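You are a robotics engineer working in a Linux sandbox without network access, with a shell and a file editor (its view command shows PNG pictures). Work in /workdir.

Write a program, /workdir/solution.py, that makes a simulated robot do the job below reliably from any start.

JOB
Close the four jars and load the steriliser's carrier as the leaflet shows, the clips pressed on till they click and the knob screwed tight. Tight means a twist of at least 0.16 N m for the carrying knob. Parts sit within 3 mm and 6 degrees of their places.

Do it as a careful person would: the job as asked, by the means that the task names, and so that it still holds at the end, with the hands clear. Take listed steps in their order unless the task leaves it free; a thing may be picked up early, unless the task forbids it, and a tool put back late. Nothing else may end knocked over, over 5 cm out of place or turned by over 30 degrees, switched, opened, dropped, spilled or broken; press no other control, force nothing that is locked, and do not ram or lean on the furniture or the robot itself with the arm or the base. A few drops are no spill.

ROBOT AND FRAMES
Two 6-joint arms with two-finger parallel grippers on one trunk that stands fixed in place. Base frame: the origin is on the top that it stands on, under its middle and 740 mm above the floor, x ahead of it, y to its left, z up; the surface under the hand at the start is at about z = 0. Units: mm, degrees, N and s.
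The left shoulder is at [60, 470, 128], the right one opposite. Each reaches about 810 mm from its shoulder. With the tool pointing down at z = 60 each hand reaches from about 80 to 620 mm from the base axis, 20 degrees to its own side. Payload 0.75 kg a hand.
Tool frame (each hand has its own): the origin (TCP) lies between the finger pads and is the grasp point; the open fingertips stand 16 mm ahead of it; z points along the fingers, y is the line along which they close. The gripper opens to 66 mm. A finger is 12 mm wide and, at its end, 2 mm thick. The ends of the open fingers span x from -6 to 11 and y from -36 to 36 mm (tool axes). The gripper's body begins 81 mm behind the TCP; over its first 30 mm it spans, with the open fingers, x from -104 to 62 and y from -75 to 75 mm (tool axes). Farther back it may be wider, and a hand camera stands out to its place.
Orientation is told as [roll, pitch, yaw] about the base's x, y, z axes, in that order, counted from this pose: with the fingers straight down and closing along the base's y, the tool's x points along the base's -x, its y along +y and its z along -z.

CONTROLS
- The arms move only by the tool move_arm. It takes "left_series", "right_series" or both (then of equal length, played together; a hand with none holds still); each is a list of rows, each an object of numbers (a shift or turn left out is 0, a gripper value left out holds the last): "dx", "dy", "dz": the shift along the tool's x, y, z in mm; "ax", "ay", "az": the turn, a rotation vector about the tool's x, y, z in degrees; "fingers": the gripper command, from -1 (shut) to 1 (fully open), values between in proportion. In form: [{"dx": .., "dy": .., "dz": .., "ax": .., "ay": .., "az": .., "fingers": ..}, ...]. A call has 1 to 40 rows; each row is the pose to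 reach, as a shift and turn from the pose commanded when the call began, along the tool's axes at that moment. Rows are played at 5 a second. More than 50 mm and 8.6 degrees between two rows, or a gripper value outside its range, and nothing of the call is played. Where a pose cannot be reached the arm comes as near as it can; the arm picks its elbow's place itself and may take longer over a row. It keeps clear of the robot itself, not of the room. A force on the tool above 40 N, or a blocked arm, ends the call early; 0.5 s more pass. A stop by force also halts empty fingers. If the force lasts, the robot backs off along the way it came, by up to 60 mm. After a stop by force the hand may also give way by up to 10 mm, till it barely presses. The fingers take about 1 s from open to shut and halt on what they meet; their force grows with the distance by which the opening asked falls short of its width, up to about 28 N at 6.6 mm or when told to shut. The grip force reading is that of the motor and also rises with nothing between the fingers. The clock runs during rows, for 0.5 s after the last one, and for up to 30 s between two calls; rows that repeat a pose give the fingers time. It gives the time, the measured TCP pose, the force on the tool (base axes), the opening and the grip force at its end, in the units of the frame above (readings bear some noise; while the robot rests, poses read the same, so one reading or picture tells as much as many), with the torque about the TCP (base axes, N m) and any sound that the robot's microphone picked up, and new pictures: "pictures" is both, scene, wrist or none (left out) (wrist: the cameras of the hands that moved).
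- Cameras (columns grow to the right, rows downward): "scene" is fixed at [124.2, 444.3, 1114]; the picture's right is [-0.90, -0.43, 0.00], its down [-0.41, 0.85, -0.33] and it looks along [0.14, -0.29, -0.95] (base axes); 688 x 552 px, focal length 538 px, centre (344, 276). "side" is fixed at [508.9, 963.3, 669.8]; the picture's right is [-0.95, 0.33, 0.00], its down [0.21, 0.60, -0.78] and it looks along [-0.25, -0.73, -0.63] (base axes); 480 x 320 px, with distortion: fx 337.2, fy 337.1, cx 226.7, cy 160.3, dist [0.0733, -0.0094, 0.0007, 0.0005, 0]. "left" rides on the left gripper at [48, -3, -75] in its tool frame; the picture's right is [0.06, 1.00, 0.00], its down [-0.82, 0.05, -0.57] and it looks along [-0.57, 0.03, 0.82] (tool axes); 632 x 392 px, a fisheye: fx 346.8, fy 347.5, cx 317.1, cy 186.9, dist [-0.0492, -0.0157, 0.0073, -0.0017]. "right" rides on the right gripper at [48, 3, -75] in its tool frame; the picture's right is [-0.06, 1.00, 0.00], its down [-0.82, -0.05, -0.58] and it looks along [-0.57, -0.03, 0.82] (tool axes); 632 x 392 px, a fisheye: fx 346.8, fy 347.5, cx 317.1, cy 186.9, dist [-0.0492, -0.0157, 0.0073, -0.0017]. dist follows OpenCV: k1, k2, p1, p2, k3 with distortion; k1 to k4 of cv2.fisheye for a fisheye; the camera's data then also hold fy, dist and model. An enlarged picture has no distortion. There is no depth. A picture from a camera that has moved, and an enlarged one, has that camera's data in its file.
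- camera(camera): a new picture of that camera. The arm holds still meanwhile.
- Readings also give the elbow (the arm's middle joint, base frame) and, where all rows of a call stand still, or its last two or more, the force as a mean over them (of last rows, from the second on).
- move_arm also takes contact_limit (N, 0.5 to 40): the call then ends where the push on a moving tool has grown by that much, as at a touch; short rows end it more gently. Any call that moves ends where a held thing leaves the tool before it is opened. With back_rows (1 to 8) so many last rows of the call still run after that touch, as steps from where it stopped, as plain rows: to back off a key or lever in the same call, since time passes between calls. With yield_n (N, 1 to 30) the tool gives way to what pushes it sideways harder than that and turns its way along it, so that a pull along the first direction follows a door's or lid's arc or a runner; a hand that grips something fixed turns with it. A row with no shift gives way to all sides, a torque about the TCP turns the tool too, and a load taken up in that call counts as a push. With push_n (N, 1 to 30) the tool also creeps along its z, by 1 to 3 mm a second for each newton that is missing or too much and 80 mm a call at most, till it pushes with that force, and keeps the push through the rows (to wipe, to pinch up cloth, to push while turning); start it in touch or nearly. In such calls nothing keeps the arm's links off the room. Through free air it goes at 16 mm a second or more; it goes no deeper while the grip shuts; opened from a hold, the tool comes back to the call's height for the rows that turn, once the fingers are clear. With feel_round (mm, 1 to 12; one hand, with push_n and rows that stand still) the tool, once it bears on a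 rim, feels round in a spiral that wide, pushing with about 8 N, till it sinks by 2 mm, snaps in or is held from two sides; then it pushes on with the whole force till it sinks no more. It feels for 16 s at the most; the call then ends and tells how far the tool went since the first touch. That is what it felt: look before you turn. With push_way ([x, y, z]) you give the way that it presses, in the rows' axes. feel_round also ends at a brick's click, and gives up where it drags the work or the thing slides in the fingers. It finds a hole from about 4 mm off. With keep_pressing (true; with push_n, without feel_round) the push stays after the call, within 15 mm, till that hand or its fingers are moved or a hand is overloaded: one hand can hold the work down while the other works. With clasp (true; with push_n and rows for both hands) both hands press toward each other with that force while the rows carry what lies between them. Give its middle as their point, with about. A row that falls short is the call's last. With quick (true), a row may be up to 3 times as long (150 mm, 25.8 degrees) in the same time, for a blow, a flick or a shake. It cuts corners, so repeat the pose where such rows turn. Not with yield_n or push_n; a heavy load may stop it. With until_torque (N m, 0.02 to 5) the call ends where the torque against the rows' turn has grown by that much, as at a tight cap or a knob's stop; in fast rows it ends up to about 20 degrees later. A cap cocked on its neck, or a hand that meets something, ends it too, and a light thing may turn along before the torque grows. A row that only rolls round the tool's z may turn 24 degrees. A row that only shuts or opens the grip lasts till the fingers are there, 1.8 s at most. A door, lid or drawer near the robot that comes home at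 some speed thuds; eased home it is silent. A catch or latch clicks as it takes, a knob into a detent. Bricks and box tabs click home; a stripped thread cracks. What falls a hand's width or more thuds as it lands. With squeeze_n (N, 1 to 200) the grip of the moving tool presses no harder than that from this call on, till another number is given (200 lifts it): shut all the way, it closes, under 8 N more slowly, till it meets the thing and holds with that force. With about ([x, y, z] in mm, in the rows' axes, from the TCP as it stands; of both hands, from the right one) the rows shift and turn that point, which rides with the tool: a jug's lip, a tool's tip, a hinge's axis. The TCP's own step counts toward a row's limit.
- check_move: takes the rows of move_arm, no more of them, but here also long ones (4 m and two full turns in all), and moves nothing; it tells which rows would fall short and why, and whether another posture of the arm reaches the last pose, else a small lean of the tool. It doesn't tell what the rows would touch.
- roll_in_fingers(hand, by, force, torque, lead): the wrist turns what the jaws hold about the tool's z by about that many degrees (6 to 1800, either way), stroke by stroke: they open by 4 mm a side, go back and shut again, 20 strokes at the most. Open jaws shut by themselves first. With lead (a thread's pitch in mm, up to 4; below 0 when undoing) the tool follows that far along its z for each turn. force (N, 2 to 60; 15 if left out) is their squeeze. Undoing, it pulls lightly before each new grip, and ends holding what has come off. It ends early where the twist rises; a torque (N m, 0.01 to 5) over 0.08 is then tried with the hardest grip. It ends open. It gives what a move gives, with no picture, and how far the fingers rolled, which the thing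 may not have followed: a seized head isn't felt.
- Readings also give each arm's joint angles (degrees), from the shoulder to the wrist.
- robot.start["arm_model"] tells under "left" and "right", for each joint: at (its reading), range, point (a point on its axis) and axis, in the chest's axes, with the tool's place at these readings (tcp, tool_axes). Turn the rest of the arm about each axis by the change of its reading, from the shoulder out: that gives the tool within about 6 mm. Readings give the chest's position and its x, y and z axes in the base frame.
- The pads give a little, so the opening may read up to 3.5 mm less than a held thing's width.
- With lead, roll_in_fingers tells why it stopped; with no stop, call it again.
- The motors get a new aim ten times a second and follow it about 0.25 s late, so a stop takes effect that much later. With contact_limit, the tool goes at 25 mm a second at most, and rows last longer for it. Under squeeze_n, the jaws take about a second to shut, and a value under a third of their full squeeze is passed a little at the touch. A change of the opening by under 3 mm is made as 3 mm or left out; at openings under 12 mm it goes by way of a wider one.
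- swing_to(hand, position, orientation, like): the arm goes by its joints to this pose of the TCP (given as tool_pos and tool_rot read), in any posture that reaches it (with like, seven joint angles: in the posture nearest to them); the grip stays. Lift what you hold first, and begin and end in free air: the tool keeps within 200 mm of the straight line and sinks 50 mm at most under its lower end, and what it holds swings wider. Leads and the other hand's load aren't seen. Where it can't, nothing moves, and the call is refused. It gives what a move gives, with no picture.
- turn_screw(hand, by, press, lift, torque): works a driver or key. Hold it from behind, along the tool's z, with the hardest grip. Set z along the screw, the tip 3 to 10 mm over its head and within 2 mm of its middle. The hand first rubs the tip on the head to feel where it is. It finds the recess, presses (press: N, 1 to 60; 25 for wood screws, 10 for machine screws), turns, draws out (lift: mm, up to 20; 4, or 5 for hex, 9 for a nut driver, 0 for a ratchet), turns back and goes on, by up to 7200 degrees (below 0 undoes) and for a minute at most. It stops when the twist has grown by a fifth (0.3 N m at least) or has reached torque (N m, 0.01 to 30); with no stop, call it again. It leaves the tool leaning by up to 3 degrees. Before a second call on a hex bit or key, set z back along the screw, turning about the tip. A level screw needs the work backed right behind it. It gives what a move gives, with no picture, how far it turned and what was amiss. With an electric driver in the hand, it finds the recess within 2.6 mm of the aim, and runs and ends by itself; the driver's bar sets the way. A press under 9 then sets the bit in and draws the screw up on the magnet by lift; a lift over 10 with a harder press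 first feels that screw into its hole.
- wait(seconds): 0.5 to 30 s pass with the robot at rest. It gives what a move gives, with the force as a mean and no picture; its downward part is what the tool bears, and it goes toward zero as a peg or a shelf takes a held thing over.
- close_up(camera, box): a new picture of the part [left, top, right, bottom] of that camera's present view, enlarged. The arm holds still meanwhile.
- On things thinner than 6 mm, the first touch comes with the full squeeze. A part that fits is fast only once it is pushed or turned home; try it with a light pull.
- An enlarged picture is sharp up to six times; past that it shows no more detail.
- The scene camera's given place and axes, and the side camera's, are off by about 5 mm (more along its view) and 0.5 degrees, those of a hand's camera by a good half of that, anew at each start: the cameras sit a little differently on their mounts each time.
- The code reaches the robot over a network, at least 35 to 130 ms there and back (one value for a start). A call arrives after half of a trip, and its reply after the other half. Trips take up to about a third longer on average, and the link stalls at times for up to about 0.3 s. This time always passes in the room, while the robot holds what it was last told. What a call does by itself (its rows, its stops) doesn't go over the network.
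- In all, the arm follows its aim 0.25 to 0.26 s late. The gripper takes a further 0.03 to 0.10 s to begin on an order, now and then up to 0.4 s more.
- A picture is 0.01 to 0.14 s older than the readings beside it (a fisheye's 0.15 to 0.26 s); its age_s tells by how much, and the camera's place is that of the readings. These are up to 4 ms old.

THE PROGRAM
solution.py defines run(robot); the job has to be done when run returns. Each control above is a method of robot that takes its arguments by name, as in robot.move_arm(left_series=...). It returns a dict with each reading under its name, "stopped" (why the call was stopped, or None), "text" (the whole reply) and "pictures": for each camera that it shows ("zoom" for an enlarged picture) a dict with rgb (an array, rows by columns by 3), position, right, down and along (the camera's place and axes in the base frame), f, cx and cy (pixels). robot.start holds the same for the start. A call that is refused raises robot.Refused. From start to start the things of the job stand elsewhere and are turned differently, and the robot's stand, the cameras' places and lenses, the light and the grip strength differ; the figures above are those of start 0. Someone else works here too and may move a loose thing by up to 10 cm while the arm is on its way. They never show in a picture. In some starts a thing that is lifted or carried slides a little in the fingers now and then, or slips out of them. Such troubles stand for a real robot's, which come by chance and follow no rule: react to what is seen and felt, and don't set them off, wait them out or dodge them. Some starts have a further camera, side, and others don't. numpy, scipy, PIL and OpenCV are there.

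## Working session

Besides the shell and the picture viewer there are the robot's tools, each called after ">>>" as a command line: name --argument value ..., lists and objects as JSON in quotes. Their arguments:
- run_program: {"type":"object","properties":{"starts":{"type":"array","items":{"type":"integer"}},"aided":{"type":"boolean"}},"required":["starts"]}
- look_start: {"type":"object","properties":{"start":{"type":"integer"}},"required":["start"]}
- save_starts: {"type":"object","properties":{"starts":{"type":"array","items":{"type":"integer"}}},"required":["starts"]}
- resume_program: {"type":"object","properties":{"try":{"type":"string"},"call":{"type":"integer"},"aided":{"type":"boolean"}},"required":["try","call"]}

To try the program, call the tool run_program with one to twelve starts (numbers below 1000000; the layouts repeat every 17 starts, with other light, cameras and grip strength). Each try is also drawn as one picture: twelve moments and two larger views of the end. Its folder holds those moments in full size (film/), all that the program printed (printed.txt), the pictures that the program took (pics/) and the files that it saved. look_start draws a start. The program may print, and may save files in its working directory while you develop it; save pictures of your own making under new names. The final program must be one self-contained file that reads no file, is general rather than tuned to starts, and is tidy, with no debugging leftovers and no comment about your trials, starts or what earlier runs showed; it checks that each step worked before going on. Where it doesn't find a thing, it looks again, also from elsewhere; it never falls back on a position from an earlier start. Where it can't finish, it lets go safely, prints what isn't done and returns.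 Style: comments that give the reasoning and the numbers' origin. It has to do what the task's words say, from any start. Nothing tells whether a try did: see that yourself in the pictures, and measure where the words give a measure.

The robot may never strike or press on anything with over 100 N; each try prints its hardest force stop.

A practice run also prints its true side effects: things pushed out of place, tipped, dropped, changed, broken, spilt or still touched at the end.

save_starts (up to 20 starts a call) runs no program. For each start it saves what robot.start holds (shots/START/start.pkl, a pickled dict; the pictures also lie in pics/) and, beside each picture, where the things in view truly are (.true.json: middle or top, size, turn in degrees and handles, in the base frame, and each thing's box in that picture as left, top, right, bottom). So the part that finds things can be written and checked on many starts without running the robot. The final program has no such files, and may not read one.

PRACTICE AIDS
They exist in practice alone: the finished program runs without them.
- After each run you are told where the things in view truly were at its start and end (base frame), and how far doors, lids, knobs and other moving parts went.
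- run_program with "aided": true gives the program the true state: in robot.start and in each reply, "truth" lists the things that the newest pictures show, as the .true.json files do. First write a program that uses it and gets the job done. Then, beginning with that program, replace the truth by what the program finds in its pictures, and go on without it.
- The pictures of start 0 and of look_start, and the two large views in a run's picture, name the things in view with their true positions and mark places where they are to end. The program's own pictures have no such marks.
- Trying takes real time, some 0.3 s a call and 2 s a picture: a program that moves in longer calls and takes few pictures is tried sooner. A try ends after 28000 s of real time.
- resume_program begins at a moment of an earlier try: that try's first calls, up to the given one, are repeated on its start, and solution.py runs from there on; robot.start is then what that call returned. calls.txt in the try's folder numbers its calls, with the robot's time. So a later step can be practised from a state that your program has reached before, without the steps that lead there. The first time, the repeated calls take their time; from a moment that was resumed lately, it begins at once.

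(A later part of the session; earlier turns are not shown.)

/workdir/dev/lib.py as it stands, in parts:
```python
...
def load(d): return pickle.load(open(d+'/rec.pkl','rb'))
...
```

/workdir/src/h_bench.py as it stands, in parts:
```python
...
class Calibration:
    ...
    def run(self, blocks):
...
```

```bash
cd /workdir; cat src/j_hands.py
```

```text
# ---------------------------------------------------------------------------------------------
# Taking things and putting them down
# ---------------------------------------------------------------------------------------------

def vantage(arm, tool, points, balls, blocks, pillars, mask, rolls):
    """The posture in free air, close to this tool pose, from which the camera best sees the points.

    mask is the camera's view with the fingers, and what they hold, marked as hidden.
    """
    aside, back, up, inward, roll = grid([0, 12, 25, 40, 60, 80], [0, 30, 55], [0, 15, 35, 60, 90, 120], [0, 35], rolls).T
    home = unit((SHOULDERS[arm.side] - tool)[:2, 3])
    tools = shift(*np.outer(home, inward), up) @ tool @ turn("z", roll) @ shift(aside, 0, -back)
    postures = arm.solve(tools)
    gaps = arm_clearance(arm, postures, balls, blocks, 14)
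    able = arm.allows(postures) & (gaps > 4)
    if not able.any():
        raise Trouble(f"the {arm.side} hand has no room to look")
    cameras, points = arm.camera(postures[able]), points[::len(points) // 60 + 1]
    seen = (mask.shows(mask.at(np.eye(4)).pixels(apply(inverse(cameras), points)), 12)
            & [unobstructed(points, camera[:3, 3], pillars) for camera in cameras]).mean(1)
    # A grazing view tells little about the distance.
    grazing = np.maximum(0.55 - unit(cameras[:, :3, 3] - points.mean(0))[:, 2], 0)
    costs = length(tools[:, :3, 3] - tool[:3, 3]) / 450 + np.abs(roll) / 900 + (14 - gaps) / 25
    return postures[able][np.argmax(seen - grazing - costs[able])]


class Load:
    """A thing in a hand. held is its pose in the tool frame, width the opening that it left."""

    PIVOT = TIP - [0, 0, 6]     # the middle of what the pads touch

    def __init__(self, arm, thing, grip, held):
        self.arm, self.thing, self.grip, self.held, self.width = arm, thing, grip, held, arm.opening
        self.handling = HANDLING[thing.kind]
        self.origin = self.pose

    @property
    def pose(self):
        return self.arm.tool() @ self.held

    def balls(self):
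        points = apply(self.held, self.thing.kind.points[::4])
        return np.vstack([hand_balls(self.width), np.column_stack([points, np.full(len(points), 2)])])

    def masked(self, view):
        """The view without the held thing; a seal hides only what lies behind its ring."""
        if self.thing.kind is SEAL:
            for part in turn("z", np.arange(0, 360, 20)):
                view.hide(apply(self.pose @ part, grid([21.5, 29.5], [-5, 5], [0, 4])), 2)
            view.hide(apply(self.pose, grid([26, 40], [-6, 6], [0, 4])), 2)
        else:
            view.hide(apply(self.pose, self.thing.kind.points), 4)
        return view

    def look(self, usual, spread, wide):
        """Fit the thing in a picture of the hand, and tell whether it is there.

        Much of it is hidden by the fingers, and a free fit would wander along the line of sight.
        So it is held to the usual doubt, unless the wide one clearly fits better.
        """
        arm, self.thing.pose = self.arm, self.pose
        view = arm.picture(self.thing.points, 40)
        shape = self.thing.shape_from(view.eye)
        view = view.at(inverse(arm.tool()) @ view.pose)
        fits = []
        for reach, doubt in ((1, usual), (spread, wide)):
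            swings = [turn(axis, times * size) for axis, size in zip("yz", doubt[4:]) for times in (0, -1, 1, -2, 2)]
            guesses = shift(*self.PIVOT) @ np.array(swings) @ shift(*-self.PIVOT) @ self.held
            fits.append(locate(shape, view, guesses, about(self.PIVOT, self.held, doubt), reach, 1,
                               np.eye(3)[:, [0, 2, 1]], centred=True))
        fit = fits[int(fits[1].score > fits[0].score + 0.06)]
        log('in hand',self.thing.kind.name,gap(fit.pose,self.held),'score %.2f %.2f seen %.2f'%(fits[0].score,fits[1].score,fit.seen),'open',arm.opening,'WIDE %s'%'!' if fit is fits[1] else gap(fits[1].pose,self.held));show(view,shape,fit.pose)  # DEV
        if fit.score > 0.4:
            self.held = fit.pose
        return fit.score > 0.4

    def check(self):
        """See whether the thing has slid along the pads, swung on them or slipped out."""
        if abs(self.arm.opening - self.width) > 4 or not self.look([0.4, 0.3, 0.4, 0.4, 1, 0.5], 10, [4, 1, 4, 2, 6, 3]):
            raise Trouble(f"the {self.thing.kind.name} is no longer held as it was")


class Hands(Bench):
    """Moves one thing at a time, and measures it with the hand camera at every step."""

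    def __init__(self, robot):
        super().__init__(robot)
        self.load = None

    def pillars(self, thing):
        """What may stand between a camera and the thing that it looks at."""
        return [(*other.pose[:2, 3], 27, other.points[:, 2].max()) for other in self.all(*JARS, LID)
                if lean(other.pose) < 10 and length((other.pose - thing.pose)[:2, 3]) > 20]

    def masked(self, view, thing):
        """The view without the load, and without the clips that lie higher than the thing."""
        for clip in self.all(CLIP):
            if clip.middle[2] > thing.middle[2] + 5 and not (self.load and self.load.thing is clip):
                view.hide(clip.points, 4)
        return self.load.masked(view) if self.load else view

    def fit(self, arm, thing, spread, settled=False):
        """Fit the thing within spread mm of where it is thought to be, in a new picture.

        The height of a settled thing is known, which counts where only a part of it is in sight.
        """
        view = arm.picture(thing.points, 30 + 2 * spread)
        view = self.masked(view, thing)
        shape, pillars = thing.shape_from(view.eye), self.pillars(thing)
        yaws = [0] if lean(thing.pose) < 10 and thing.kind not in (SEAL, CLIP, CARRIER) else [0, -spread / 2, spread / 2]
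        guesses = [nudge(thing.pose, [0, 0, z, 0, 0, yaw]) for z in ([0] if settled else [0, -2, 2]) for yaw in yaws]
        pivot = apply(thing.pose, [shape.edges[:, POINT].mean(0)])[0]
        doubt = [spread, spread, 0.8, 0.5, 0.5, 4] if settled else [3, 3, 2, 1.5, 1.5, 4]
        fit = locate(shape, view, guesses, about(pivot, thing.pose, doubt), spread, max(0.7, spread / 10),
                     pillars=pillars, centred=settled)
        log('measure',thing.kind.name,'moved',gap(fit.pose,thing.pose),'score %.2f seen %.2f'%(fit.score,fit.seen));show(view,shape,fit.pose,pillars)  # DEV
        return fit

    def measure(self, arm, thing, spread, settled=False):
        """The thing's pose. Where it isn't found at once, it is looked for farther round."""
        for reach in (spread, 2 * spread + 4):
            fit = self.fit(arm, thing, reach, settled)
            if fit.score > thing.kind.enough[1] and fit.seen > 0.1:
                return fit.pose
        raise Lost(thing)

    def bulk(self, arm):
        if self.load and self.load.arm is arm:
            return self.load.balls(), self.blocks(self.load.thing)
        return super().bulk(arm)

    def look_at(self, arm, thing, tool, spread, settled=False):
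        """Measure a thing from close to this tool pose."""
        mask = arm.without_fingers(arm.lens, arm.opening)
        points = apply(thing.pose, thing.shape_from((tool @ arm.mount)[:3, 3] + 60 * UP).edges[:, POINT])
        if thing.kind is CARRIER:   # only the part that the load is to go into matters
            points = points[length((points - (tool @ self.load.held)[:3, 3])[:, :2]) < 40]
        # An empty hand may also roll its camera round to a better side.
        mask, rolls = (self.load.masked(mask), [0]) if self.load else (mask, [0, 90, -90, 180])
        self.go_by_joints(arm, vantage(arm, tool, points, *self.bulk(arm), self.pillars(thing), mask, rolls))
        return self.measure(arm, thing, spread, settled)

    def take(self, arm, thing, grip, blocks):
        """Grip the thing and lift it out of its place."""
        self.use(arm)
        arm.set_fingers(grip.opening)
        thing.pose, skew = best_turn(arm, thing, grip, thing.pose, blocks, picking=True)
        thing.pose = self.look_at(arm, thing, grip.swivelled(thing.pose, skew) @ grip.pose, 14)
        tool = grip.swivelled(thing.pose, skew) @ grip.pose
        self.go_to(arm, tool @ BACK_OFF)
        arm.settle(tool @ shift(0, 0, -22), TIP, -tool[:3, 2], 1.5)
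        # Someone may have moved it since, so one last look before the fingers go down round it.
        fit = self.fit(arm, thing, 3, settled=True)
        if fit.seen > 0.3 and fit.score < 0.6 * thing.kind.enough[1]:
            raise Lost(thing)
        try:
            self.close_in(arm, tool)
        except Trouble:
            self.open_up(arm, grip.opening)
            raise
        arm.set_fingers(0)
        load = Load(arm, thing, grip, inverse(arm.tool()) @ tool @ inverse(grip.pose))
        log('gripped',arm.opening,arm.reply[arm.side+'_finger_force'],'skew',skew,'off',to_six(load.held@grip.pose))  # DEV
        # The closing fingers centre the thing, and square it to their pads.
        if not max(1, grip.width - 6) < arm.opening < grip.width + 6 or not load.look([0.6, 2, 0.6, 0.7, 0.7, 3], 4, [2, 2, 2, 3, 3, 5]):
            self.open_up(arm, grip.opening)
            raise Trouble(f"the {thing.kind.name} was missed")
        self.load = load
        self.lift(load.handling.lift)

    @staticmethod
    def close_in(arm, tool):
        """Bring the open fingers round a thing in one go if they can, since rocking may push it away."""
        for short in (8, 0):
            arm.advance(tool @ shift(0, 0, -short), catch_up=True)
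            log('  in',short,arm.miss(tool @ shift(0, 0, -short), TIP))  # DEV
            arm.check_free(tool @ shift(0, 0, -short), TIP, 6)
        if length(arm.miss(tool, TIP)) > 1.6:
            arm.settle(tool, TIP, -tool[:3, 2], 1.3)

    def lift(self, height):
        arm = self.load.arm
        arm.go(arm.line(shift(0, 0, height) @ arm.tool()), pace=10)

    def carry(self, place, blocks, hosts=()):
        """Bring the load to just above its place. Tells the tool's pose for it at the place.

        Of the hosts that the load is to sit on, the first that shows is measured from nearly the
        same posture, so that what errors the arm has left cancel out.
        """
        load, arm = self.load, self.load.arm
        self.use(arm)
        lift = shift(0, 0, load.handling.lift)
        place, _ = best_turn(arm, load.thing, load.grip, place, blocks)
        for host in hosts:
            try:
                pose = self.look_at(arm, host, lift @ place @ inverse(load.held), 3, settled=True)
            except Lost:
                if host is hosts[-1]:
                    raise
                continue
            place = shift(*apply(pose @ inverse(host.pose), [place[:3, 3]])[0] - place[:3, 3]) @ place
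            host.pose[:2, 3] = pose[:2, 3]
            break
        self.go_to(arm, lift @ place @ inverse(load.held))
        load.check()
        return place @ inverse(load.held)

    def lower(self, tool, mouth, to=-1.5):
        """Lower the load through the mouth of its place; tells how far above the place it stopped."""
        arm, foot = self.load.arm, self.load.held[:3, 3]
        arm.settle(shift(0, 0, mouth + 3) @ tool, foot, UP, (0.6, 0.6, 2.0))
        for height in np.linspace(mouth + 3, to, int((mouth + 3 - to) / 10) + 2)[1:]:
            stopped = arm.advance(shift(0, 0, height) @ tool)
            log('  down',round(height,1),arm.miss(tool, foot),arm.reply[arm.side+'_wrist_force'],arm.reply['stopped'],arm.reply.get('heard'))  # DEV
            if stopped:
                raise Trouble(f"the {arm.side} arm was stopped: {stopped}")
            # The arm gives by about 1 mm for each newton, so lagging by 7 mm means a light touch.
            if arm.miss(tool, foot)[2] > height + 7:
                break
        return arm.miss(tool, foot)[2]

    @staticmethod
    def open_up(arm, opening):
        arm.set_fingers(opening)
        arm.go(arm.line(arm.tool() @ BACK_OFF), pace=10)

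    def let_go(self):
        load, self.load = self.load, None
        load.thing.pose = load.pose
        self.open_up(load.arm, load.grip.opening)

    def put_down(self, place, blocks):
        """Set the load on the table or the rack, and let go only once it has come down."""
        for _ in range(3):
            tool = self.carry(place, blocks)
            if self.lower(tool, 0) < 5:
                return self.let_go()
            self.lift(10)
        raise Trouble(f"the {self.load.thing.kind.name} does not come down")

    def confirm_load(self):
        """After a trouble, find out whether the hand still holds its load."""
        load = self.load
        load.arm.set_fingers(0)
        if load.arm.opening < max(1, load.width - 4):
            self.load, load.thing.pose = None, load.pose
            raise Lost(load.thing)
        load.width = load.arm.opening

    def put_back(self):
        """Free the hand: the place that the load came from is known to have room for it."""
        self.put_down(self.load.origin, self.blocks(self.load.thing))

    def set_down(self):
        """As a last resort, lower the load straight down till something bears it."""
        arm = self.load.arm
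        drop = apply(self.load.pose, self.load.thing.kind.points)[:, 2].min() + 3
        arm.follow(arm.line(shift(0, 0, -drop) @ arm.tool()), pace=5, learn=False, contact_limit=8)
        self.let_go()

    def reach_over(self, arm, tools, opening, blocks, costs=0):
        """Choose the handiest of these tool poses, and bring the hand to just above it."""
        costs = stance_cost(arm, tools, opening, 18, blocks) + costs
        if not np.isfinite(costs.min()):
            raise Trouble(f"the {arm.side} hand has no room")
        arm.set_fingers(opening)
        self.go_to(arm, shift(0, 0, 18) @ tools[costs.argmin()])
        return tools[costs.argmin()]
```

```bash
cd /workdir; cat src/k_job.py; cat dev/lib.py dev/track.py
```

```text
# ---------------------------------------------------------------------------------------------
# The job
# ---------------------------------------------------------------------------------------------

# The knob drops 3.5 mm over its stud before the thread begins; it sinks by 1.25 mm a turn.
THREAD, PITCH = 8.5, 1.25
TIGHT = 0.42    # N m as read: twice what is asked, with the wrist's friction on top


class Seat:
    """A place for one thing, given in the carrier's frame. In a stack it is centred on the seat below."""

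    def __init__(self, kind, local, below=None):
        self.kind, self.local, self.below, self.thing = kind, local, below, None

    @property
    def stack(self):
        return [self.below.thing, *self.below.stack] if self.below else []

    def pose(self, carrier):
        pose = carrier.pose @ self.local
        if self.below:
            pose[:2, 3] = self.below.thing.pose[:2, 3]
        return pose

    def miss(self, thing, carrier):
        """A thing's shift from this seat along the seat's axes, and its turn about the upright."""
        local = inverse(self.pose(carrier)) @ thing.pose
        return local[:3, 3], wrap(bearing(local[:3, 0]), 360 / len(HANDLING[self.kind].turns))


def leaflet_steps():
    """The leaflet's steps in their order, each a list of seats that may be filled in any order.

    Its view from above, with the tube at the top, gives each jar's ring and each seal's tab, and
    has all clips lie crosswise.
    """
    stacks = []
    for jar, ring, tab in zip(JARS, (135, 45, 225, 315), (135, 45, 45, 135)):
        foot, stack = turn("z", ring) @ shift(RING_RADIUS, 0, SEAT_LEVEL) @ turn("z", -ring), [None]
        for kind, height, yaw in ((jar, 0, 0), (SEAL, 77, tab), (LID, 74.1, 0), (CLIP, 91.1, 0)):
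            stack.append(Seat(kind, foot @ shift(0, 0, height) @ turn("z", yaw), stack[-1]))
        stacks.append(stack[1:])
    return [*map(list, zip(*stacks)), [Seat(KNOB, shift(0, 0, WASHER_TOP))], [Seat(THERMOMETER, shift(0, TUBE_Y, SEAT_LEVEL))]]


def askew(tools, direction):
    """A cost for fingers that do not close along this direction."""
    return 2 * np.sin(np.radians(bearing(tools[:, :3, 1]) - bearing(direction))) ** 2


def all_round(pose, make, *arguments):
    """The tool poses that make() gives for each tilt, at each turn about the pose's z axis."""
    height, *rest = arguments
    return ((pose @ turn("z", ROUND))[:, None] @ np.array([make(height, tilt, *rest) for tilt in TILTS])).reshape(-1, 4, 4)


class Job(Hands):
    SPARE_TRIES = 8     # for each step of the leaflet

    def __init__(self, robot):
        super().__init__(robot)
        self.steps = leaflet_steps()
        self.failures = []      # (thing, arm, grip) of the moves that went wrong
        self.move = None
        self.tight = False

    @property
    def carrier(self):
        return self.all(CARRIER)[0]

    @property
    def seated(self):
        return [seat.thing for step in self.steps for seat in step if seat.thing]

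    def loose(self, kind):
        return [thing for thing in self.all(kind) if thing not in self.seated]

    # ----- one thing

    def choose(self, seats):
        """The next thing and its seat: as few things as possible should have to change hands."""
        things = list(dict.fromkeys(thing for seat in seats for thing in self.loose(seat.kind)))
        handling = HANDLING[seats[0].kind]
        places = np.array([seat.pose(self.carrier) for seat in seats])
        at_things = grip_costs(self.arms, handling, np.array([thing.pose for thing in things]))
        costs = np.minimum(at_things[:, None] + 1.5 * grip_costs(self.arms, handling, places), 4).min(3)
        for (i, thing), (j, seat) in itertools.product(enumerate(things), enumerate(seats)):
            costs[i, j] += 1e3 * (thing.kind is not seat.kind) + 2 * sum(failed is thing for failed, *_ in self.failures)
            # One that lies askew on a seat has to be seen to before another is put there.
            costs[i, j] -= 100 * (length((thing.pose - places[j])[:2, 3]) < 35)
        pairs = zip(*optimize.linear_sum_assignment(costs.min(2)))
        i, j = min(pairs, key=lambda pair: np.min(costs[pair] + [arm in self.parked for arm in self.arms]))
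        return things[i], seats[j]

    def fetch(self, thing, seat):
        """Get the thing into a grip that can seat it, by way of the table where it needs another."""
        for _ in range(6):
            under = [other for other in self.seated if length((other.pose - thing.pose)[:2, 3]) < 20]
            here, there = self.blocks(thing, *under), self.blocks(thing, *seat.stack)
            self.move = thing, None, None
            arm, grip, stop = plan(self.arms, thing, seat.pose(self.carrier), here, there,
                                   [failure[1:] for failure in self.failures])
            self.move = thing, arm, grip
            self.take(arm, thing, grip, here)
            if stop is None:
                return
            self.put_down(stop, here)
        raise Trouble(f"the {thing.kind.name} does not get to its place")

    def put_in(self, seat):
        """Lower the load into its seat. Where it lands on the rim, it is lifted and aimed anew."""
        load = self.load
        hosts = [thing for thing in (*seat.stack, self.carrier) if thing.kind is not LID]   # glass hardly shows
        for _ in range(3):
            tool = self.carry(seat.pose(self.carrier), self.blocks(load.thing, *seat.stack), hosts)
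            self.cur=(tool,seat);snap(self)  # DEV
            mouth = load.handling.mouth
            if seat.kind is KNOB:
                if self.lower(tool, mouth, THREAD - 4) < mouth + 2 and self.start_thread(tool):
                    return tool
            elif self.lower(tool, mouth, load.grip.drop - 1.5) < max(0.6 * mouth, load.grip.drop + 4.5):
                return tool
            load.arm.go(load.arm.line(shift(0, 0, load.handling.lift) @ tool), pace=10)
        raise Trouble(f"the {seat.kind.name} does not go in")

    def fill(self, thing, seat):
        if not self.load:
            self.fetch(thing, seat)
        arm = self.load.arm
        tool = self.put_in(seat)
        self.let_go()
        if seat.kind is KNOB:
            thing.pose = shift(0, 0, THREAD) @ seat.pose(self.carrier)
        else:
            thing.pose = self.look_at(arm, thing, tool, 5)
            offset, _ = seat.miss(thing, self.carrier)
            log('LET GO',thing.kind.name,*seat.miss(thing,self.carrier),lean(thing.pose));truth(thing.kind.name,thing.middle)  # DEV
            # A seal or a clip stands high, and may lean, until it is pressed; the tube has some play.
            high, leaning = (7, 9) if seat.kind in (SEAL, CLIP, THERMOMETER) else (4.5, 3.5)
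            if length(offset[:2]) > 4.5 or abs(offset[2]) > high or lean(thing.pose) > leaning:
                raise Trouble(f"the {thing.kind.name} sits askew")
        if seat.kind is SEAL:
            self.press_seal(arm, thing, seat, tool)
        if seat.kind is CLIP:
            self.press_clip(arm, thing, seat, tool)
        seat.thing = thing
        log('PLACED',thing.kind.name,*seat.miss(thing,self.carrier),lean(thing.pose),'t',arm.reply['t']);truth(thing.kind.name,thing.middle);snap(self)  # DEV

    # ----- seals and clips

    def press(self, arm, thing, seat, top, opening, direction, forces):
        """Press with the fingertips on the thing's top, harder step by step; tells if it snapped."""
        flat = shift(*thing.pose[:2, 3], seat.pose(self.carrier)[2, 3]) @ turn("z", bearing(direction))
        tools = all_round(flat, touch, top)
        tool = self.reach_over(arm, tools, opening, self.blocks(thing, *seat.stack), askew(tools, direction))
        arm.settle(shift(0, 0, 8) @ tool, TIP, UP, (0.8, 0.8, 2))
        arm.advance(shift(0, 0, -2) @ tool)
        for force in forces:
            log('  press',arm.miss(tool,TIP),arm.reply[arm.side+'_wrist_force'],arm.reply['stopped'],arm.reply.get('heard'))  # DEV
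            if arm.reply["stopped"] or arm.reply.get("heard"):
                break
            arm.bear_down(force)
        log('  press',arm.miss(tool,TIP),arm.reply[arm.side+'_wrist_force'],arm.reply['stopped'],arm.reply.get('heard'))  # DEV
        snapped = "snap" in (arm.reply.get("heard") or "")
        arm.go(arm.line(shift(0, 0, 20) @ tool), pace=10)
        return snapped

    def square_seal(self, arm, seal, seat):
        """Pinch seal and flange together. That centres the seal, and the jar is turned with its tab."""
        axis = shift(*seal.pose[:2, 3] / 2 + seat.below.thing.pose[:2, 3] / 2, SEAT_LEVEL)
        tools = all_round(axis, pinch, 74.5, 2)
        on_tab = askew(tools, seal.pose[:3, 0]) < 0.4       # within 27 degrees of it
        tool = self.reach_over(arm, tools, FULL_OPENING, self.blocks(seal, *seat.stack),
                               np.where(on_tab, np.inf, askew(tools, seal.pose[:3, 2])))
        arm.settle(tool, TIP, UP, (1.2, 1.2, 1.3))
        arm.set_fingers(0)
        _, yaw = seat.miss(seal, self.carrier)
        arm.advance(axis @ turn("z", -yaw) @ inverse(axis) @ tool)
        seal.pose = axis @ turn("z", -yaw) @ inverse(axis) @ seal.pose
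        self.open_up(arm, FULL_OPENING)

    def press_seal(self, arm, seal, seat, tool):
        """A seal rests on the lip's chamfer until it is pushed down on both sides, with some 10 N."""
        for done in range(4):
            if lean(seal.pose) > 2.2 or abs(seat.miss(seal, self.carrier)[1]) > 2.5:
                self.square_seal(arm, seal, seat)
                seal.pose = self.look_at(arm, seal, tool, 4)
            self.press(arm, seal, seat, 4, 50, seal.pose[:3, 2], [9, 9])
            seal.pose = self.look_at(arm, seal, tool, 4)
            log('PRESSED',*seat.miss(seal,self.carrier),lean(seal.pose));truth('seal',seal.middle)  # DEV
            if lean(seal.pose) < 1.3 + 0.4 * done and abs(seat.miss(seal, self.carrier)[1]) < 2.5 + 0.5 * done:
                return
        raise Trouble("the seal does not lie flat")

    def press_clip(self, arm, clip, seat, tool):
        """Press till it snaps. It cannot be shifted afterwards, so it has to sit true before."""
        seal = seat.stack[1]
        for _ in range(3):
            # The jar has 2 mm of play in its ring, and the clip may have pushed it.
            fit = self.fit(arm, seal, 3, settled=True)
            if fit.score > 0.5 and fit.seen > 0.25:
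                seat.below.thing.pose[:2, 3] = seal.pose[:2, 3] = fit.pose[:2, 3]
            offset, yaw = seat.miss(clip, self.carrier)
            log('CLIP',offset,yaw,lean(clip.pose))  # DEV
            if abs(offset[1]) > 2 or abs(yaw) > 3:
                raise Trouble("the clip sits askew")
            # The robot ends a push at 40 N.
            if self.press(arm, clip, seat, 10.4, 0, clip.pose[:3, 1], [4] * 10):
                clip.pose = seat.pose(self.carrier)
                return
            arm.set_fingers(50)
            clip.pose = self.look_at(arm, clip, tool, 5)
        raise Trouble("the clip does not snap on")

    # ----- the knob

    @staticmethod
    def stroke(arm, tool):
        """The readings between which the wrist rolls the knob.

        A leaning tool tips its pads as it rolls, and is rolled only as far as keeps that under 11 degrees.
        """
        tilt = 180 - lean(tool)
        if tilt < 11:
            return -150, 150
        half = np.degrees(np.arcsin(np.sin(np.radians(11)) / np.sin(np.radians(tilt))))
        return np.clip(arm.solve(tool)[5] + [-half, half], -160, 160)

    @staticmethod
    def twist(arm):
        """The torque on the wrist's last joint. Its friction makes up about 0.05 N m of it."""
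        return abs(arm.read_pose(arm.reply)[:3, 2] @ arm.reply[arm.side + "_wrist_torque"])

    def spin(self, arm, last):
        """Roll the knob on to this reading of the wrist; tells whether it has met resistance."""
        # With 14 N the pads slip at about 0.35 N m, which spares the thread when the knob seats.
        arm.set_fingers(0, 14)
        for part in np.diff(np.linspace(arm.aim[5], last, int((last - arm.aim[5]) / 100) + 2)):
            stopped = arm.roll(part, 15, until_torque=0.15)
            log('  roll',arm.joints[5].round(1),round(self.twist(arm),2),arm.tool()[:3,3],arm.reply[arm.side+'_wrist_force'],stopped,arm.reply.get('heard'))  # DEV
            if stopped or self.twist(arm) > 0.2:
                return True
        return False

    def wring(self, arm):
        """Tighten with the full grip. The soft wrist gives 0.16 N m a degree, so single degrees dose it."""
        arm.set_fingers(0)
        for _ in range(9):
            stopped = arm.roll(1, 2)
            log('  tighten',arm.joints[5].round(1),round(self.twist(arm),2),stopped,arm.reply.get('heard'))  # DEV
            if stopped:
                raise Trouble(f"the {arm.side} arm was stopped: {stopped}")
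            if self.twist(arm) > TIGHT:
                return True
        return False

    def start_thread(self, tool):
        """Give the knob a first turn, and try with a pull of some 5 N whether the thread has taken."""
        arm = self.load.arm
        arm.roll(min(120, self.stroke(arm, tool)[1] - arm.aim[5]), 12, until_torque=0.25)
        before = arm.tool()
        arm.follow(arm.line(shift(0, 0, 8) @ before), pace=4, learn=False)
        log('PULL',arm.tool()[2,3]-before[2,3],arm.reply[arm.side+'_wrist_force'],arm.opening)  # DEV
        return arm.tool()[2, 3] - before[2, 3] < 4

    def tighten_knob(self):
        """Screw the knob down stroke by stroke, with the hand following it."""
        seat, handling = self.steps[4][0], HANDLING[KNOB]
        knob, place, blocks = seat.thing, seat.pose(self.carrier), self.blocks(seat.thing)
        costs = grip_costs(self.arms, handling, place[None], blocks)[0] + [2 * grip.cost for grip in handling.grips]
        best = np.unravel_index(costs.argmin(), costs.shape)
        arm, grip = self.arms[best[0]], handling.grips[best[1]]
        self.use(arm)
        arm.set_fingers(grip.opening)
        tool = best_turn(arm, knob, grip, place, blocks)[0] @ grip.pose
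        knob.pose[:2, 3] = self.look_at(arm, knob, tool, 4, settled=True)[:2, 3]
        tool = shift(*(knob.pose - place)[:2, 3]) @ tool
        first, last = self.stroke(arm, tool)
        log('KNOB',arm.side,180-lean(tool),first,last,(knob.pose-place)[:3,3])  # DEV
        felt = False
        for done in range(int(3 * THREAD / PITCH * 360 / (last - first))):
            # Tipped pads may bind, so resistance is tried with a fresh grip in the middle of a stroke.
            roll = (first + last) / 2 if felt else first
            start = arm.tool(np.append(arm.solve(shift(0, 0, knob.pose[2, 3] - WASHER_TOP) @ tool)[:5], roll))
            if done:
                arm.go([np.append(arm.joints[:5], roll)])
            else:
                self.go_to(arm, start @ BACK_OFF)
                arm.go(arm.line(start), pace=10)
            arm.settle(start, [0, 0, 0], UP, (0.8, 0.8, 2))
            tight = felt and self.wring(arm)
            felt = not felt and self.spin(arm, last)
            knob.pose[2, 3] = max(WASHER_TOP, knob.pose[2, 3] - PITCH * (arm.joints[5] - roll) / 360)
            arm.set_fingers(grip.opening)
            if tight:
                break
        self.open_up(arm, grip.opening)
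        log('TIGHT',tight,done,knob.pose[:3,3],'t',arm.reply['t'])  # DEV
        knob.pose = self.look_at(arm, knob, tool, 4)
        log('TIGHT',knob.pose[:3,3])  # DEV
        if not tight or knob.pose[2, 3] > WASHER_TOP + 3.5:
            raise Trouble("the knob does not come tight on its washer")
        self.tight = True
        snap(self)  # DEV

    # ----- the whole job

    def attempt(self, action, tries):
        """Do something, and after each trouble put things in order and try again."""
        trouble = None
        for _ in range(tries):
            try:
                self.recover(trouble)
                return action()
            except Trouble as new:
                print("Trouble:", new)
                log('TROUBLE',new,_tb.format_exc().splitlines()[-6:-1:2]);snap(self)  # DEV
                trouble = new
                if self.move:
                    self.failures.append(self.move)
                    self.move = None
        raise trouble

    def recover(self, trouble):
        """Free the hand, and find what has been lost."""
        if self.load:
            self.confirm_load()
            # The thermometer's stand has less play than its tube, so the thermometer is kept in hand.
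            if self.load.thing.kind is not THERMOMETER:
                self.put_back()
        if not isinstance(trouble, Lost):
            return
        if trouble.thing in (self.carrier, *self.seated):
            self.follow_carrier()
        else:
            self.things.remove(trouble.thing)
            self.lost.append(trouble.thing)
            self.survey([trouble.thing.kind], [trouble.thing.middle * [1, 1, 0]])

    def follow_carrier(self):
        """Find the carrier where it has been pushed to; what stands in it has gone along."""
        self.clear_view()
        pose = self.carrier.pose
        for spread, step, yaws in ((120, 4, np.arange(-40, 41, 4)), (4, 0.8, [0, -2, 2])):
            view = self.close_up(apply(pose, CARRIER.points * (1 + spread / 107)))
            fit = locate(CARRIER_SHAPE, view, pose @ turn("z", yaws), [8, 8, 1, 0.2, 0.2, 5], spread, step)
            pose = levelled(fit.pose)
        log('carrier now',gap(pose,self.carrier.pose),fit.score)  # DEV
        if fit.score < 0.4:
            raise Lost(self.carrier)
        move = pose @ inverse(self.carrier.pose)
        for thing in (self.carrier, *self.seated):
            thing.pose = move @ thing.pose

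    def fill_next(self, step):
        seats = [seat for seat in step if seat.thing is None]
        if not any(self.loose(seat.kind) for seat in seats):
            self.survey([seat.kind for seat in seats])
            if not any(self.loose(seat.kind) for seat in seats):
                raise Hopeless(f"no {seats[0].kind.name} is to be found")
        self.fill(*self.choose(seats))
        self.move, self.failures = None, []

    def work(self):
        for step in self.steps:
            while any(seat.thing is None for seat in step):
                self.attempt(functools.partial(self.fill_next, step), self.SPARE_TRIES)
            if step[0].kind is KNOB and not self.tight:
                self.attempt(self.tighten_knob, 3)

    def withdraw(self):
        """Set down what a hand still holds, and fold both arms away."""
        for action in (self.confirm_load, self.put_back, self.set_down):
            if self.load:
                try_to(action)
        for arm in self.arms:
            try_to(self.park, arm)

    def undone(self):
        names = [seat.kind.name for step in self.steps for seat in step if seat.thing is None]
        return ([f"{name} not in place ({names.count(name)})" for name in dict.fromkeys(names)]
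                + ["knob not tight"] * (not self.tight))


def try_to(action, *arguments):
    try:
        action(*arguments)
    except (Trouble, Hopeless) as trouble:
        print("Gave up:", trouble)


def run(robot):
    job = Job(robot)
    try_to(lambda: (job.attempt(job.set_up, 3), job.work()))
    job.withdraw()
    if job.undone():
        print("Not done:", "; ".join(job.undone()))
    else:
        print("The jars are closed and the carrier is loaded.")


import pickle,glob,sys,time,os
from PIL import Image
exec(''.join(open(f).read() for f in sorted(glob.glob('/workdir/src/[a-z]_*.py'))))
np.set_printoptions(suppress=True,precision=2,linewidth=220)
def load(d): return pickle.load(open(d+'/rec.pkl','rb'))
def rpy(p,r):
    T=shift(*p);T[:3,:3]=Rotation.from_euler('xyz',r,degrees=True).as_matrix();return T@FINGERS_DOWN
def dots(view,P,im=None,sc=1,col=(255,0,0),r=1):
    if im is None: im=cv2.resize(view.rgb,None,fx=sc,fy=sc,interpolation=cv2.INTER_CUBIC)
    sc=im.shape[1]/view.rgb.shape[1]
    for u in view.pixels(P):
        if np.all(np.abs(u)<5000): cv2.circle(im,(int((u[0]+.5)*sc*8-4),int((u[1]+.5)*sc*8-4)),int(8*r),col,-1,cv2.LINE_AA,3)
    return im
def sheet(ims,f,cols,w=None):
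    if w: ims=[cv2.resize(i,(w,int(i.shape[0]*w/i.shape[1])),interpolation=cv2.INTER_AREA) for i in ims]
    H=max(i.shape[0] for i in ims);W=max(i.shape[1] for i in ims);o=np.zeros((H*((len(ims)-1)//cols+1),W*cols,3),np.uint8)
    for k,i in enumerate(ims): o[k//cols*H:k//cols*H+i.shape[0],k%cols*W:k%cols*W+i.shape[1]]=i if i.ndim==3 else i[...,None]
    Image.fromarray(o).save(f)
def stitched(S):
    v=View(S['scene']);big=np.zeros((552*3,688*3,3),np.uint8);c=v.centre*3
    for t in S['tiles']:
        w=View(t);k=3*v.focal[0]/w.focal[0];x,y=np.rint((c-k*w.centre)/3).astype(int).clip(0)
        g=v.rgb[y:y+184,x:x+229].mean()/w.rgb.mean()
        cv2.warpAffine(np.clip(w.rgb*g,0,255).astype(np.uint8),np.array([[k,0,c[0]-k*w.centre[0]],[0,k,c[1]-k*w.centre[1]]]),big.shape[1::-1],big,cv2.INTER_LINEAR,cv2.BORDER_TRANSPARENT)
    return View(dict(S['scene'],rgb=big,f=v.focal[0]*3,cx=c[0],cy=c[1]))
def log(*a): print(*a)
SAVE={}
def views(run):
    out=[]
    for call,d,pose,pil in load('/workdir/runs/'+run)[2]['views']:
        v=object.__new__(View);v.__dict__.update(d);v.rgb=cv2.imdecode(d['rgb'],1);v.layers={}
        v.hidden=np.unpackbits(d['hidden'])[:v.rgb.shape[0]*v.rgb.shape[1]].reshape(v.rgb.shape[:2])>0
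        out.append((call,v,pose,pil))
    return out
import json
def pic(f):
    d=json.load(open(f+'.json'));d['rgb']=np.array(Image.open(f+'.png').convert('RGB'));return d
def loadsnap(f):
    class U(pickle.Unpickler):
        def persistent_load(s,p): return None if p[0]=='robot' else globals()[p[1]] if p[0]=='class' else (lambda k:HANDLING[k] if p[0]=='handling' else k)(next(k for k in KINDS if k.name==p[1]))
    job=U(open(f,'rb')).load()
    for v in [job.scene]+[a.lens for a in job.arms]: v.layers={}
    return job
def show(*a,**k): pass
# usage: track.py run name  -> true moves of a thing + sounds
exec(open('dev/lib.py').read())
st,calls,S=load('runs/'+sys.argv[1]);last={}
for i,(n,k,r) in enumerate(calls):
    if not isinstance(r,dict): continue
    if r.get('heard'): print(i+1,n,'HEARD',r['heard'],r['t'])
    for j,t in enumerate(r.get('truth') or []):
        if any(a in t['name'] for a in sys.argv[2:]):
            c=np.array(t['centre']);L=last.setdefault(t['name'],[])
            if not L or min(length(c-x) for x in L[-1 if 'jar' in t['name'] else 0:])>3: print(i+1,n,t['name'],t['centre'],t['yaw'],t['tilt']);L.append(c)
```

```bash
cd /workdir; cat > dev/slips.py <<'E'
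# usage: slips.py run...  -> every stop, with time since the grip closed and the tool's height
exec(open('dev/lib.py').read())
for d in sorted(sum((glob.glob('runs/'+a+'*') for a in sys.argv[1:]),[])):
    if not os.path.exists(d+'/rec.pkl'): continue
    st,calls,S=load(d);tg=None;n=0
    for i,(name,k,r) in enumerate(calls):
        if not isinstance(r,dict) or 't' not in r: continue
        for side in('left','right'):
            rows=k.get(side+'_series')
            if rows and rows[-1].get('fingers')==-1 and r[side+'_grip_width']>1: tg=(r['t'],np.array(r[side+'_tool_pos']),side,r[side+'_grip_width']);n+=1
        if r.get('stopped') and 'torque' not in r['stopped'] and 'force' not in r['stopped'] and tg:
            print(d[5:],i+1,name,'w',tg[3],'dt %.1f'%(r['t']-tg[0]),'moved',np.array(r[tg[2]+'_tool_pos'])-tg[1],r['stopped'][:70],r.get('heard'))
    print(d[5:],'grips',n)
E
python3 dev/slips.py 01[5-9] 02 03 2>&1 | tail -70
```

```text
015_start0 grips 1
015_start19 grips 4
016_start0 grips 3
016_start19 grips 5
017_start19 grips 20
018_start19 grips 0
019_start19 grips 0
020_start19 grips 2
021_start19 grips 4
022_start19 grips 0
023_start19 grips 8
024_start19 grips 4
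025_start19 grips 2
026_start19 grips 5
027_start19 29 roll_in_fingers w 34.3 dt 172.2 moved [-31.3 478.5  99.8] the grip shut on nothing None
027_start19 32 roll_in_fingers w 34.3 dt 198.8 moved [-31.5 478.1  98.9] the arm has no room for the strokes None
027_start19 35 roll_in_fingers w 34.3 dt 236.2 moved [-32.3 477.  100.2] the arm has no room for the strokes None
027_start19 38 roll_in_fingers w 34.3 dt 276.2 moved [-31.7 476.6 100.9] the arm has no room for the strokes None
027_start19 grips 1
028_start19 grips 15
029_start19 grips 1
030_start19 grips 20
030_start24 grips 27
030_start34 grips 15
031_start24 130 move_arm w 33.6 dt 3.3 moved [-5.   5.6  1.8] stopped in row 6 (left hand): the held thing left the tool; the comman None
031_start24 grips 17
032_start24 grips 11
033_start103 153 move_arm w 55.6 dt 5.7 moved [-113.7 -165.2  113.2] stopped in row 8 (left hand): the held thing left the tool; the comman thud
033_start103 430 move_arm w 4.5 dt 6.4 moved [-44.8 340.3 196.3] stopped in row 13 (right hand): the held thing left the tool; the comm thud
033_start103 598 move_arm w 55.6 dt 5.0 moved [-16.1 -72.7 130.3] stopped in row 6 (left hand): the held thing left the tool; the comman None
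033_start103 grips 27
033_start107 110 move_arm w 55.2 dt 3.6 moved [-0.9  1.1 22.1] stopped in row 4 (left hand): the held thing left the tool; the comman None
033_start107 grips 10
033_start109 grips 20
033_start114 grips 31
034_start121 179 move_arm w 4.8 dt 2.6 moved [ 0.5 -0.2 14.5] stopped in row 3 (right hand): the held thing left the tool; the comma None
034_start121 grips 12
034_start123 310 move_arm w 4.7 dt 2.6 moved [ 0.6 -0.3 14.2] stopped in row 3 (right hand): the held thing left the tool; the comma None
034_start123 grips 11
034_start127 grips 9
```

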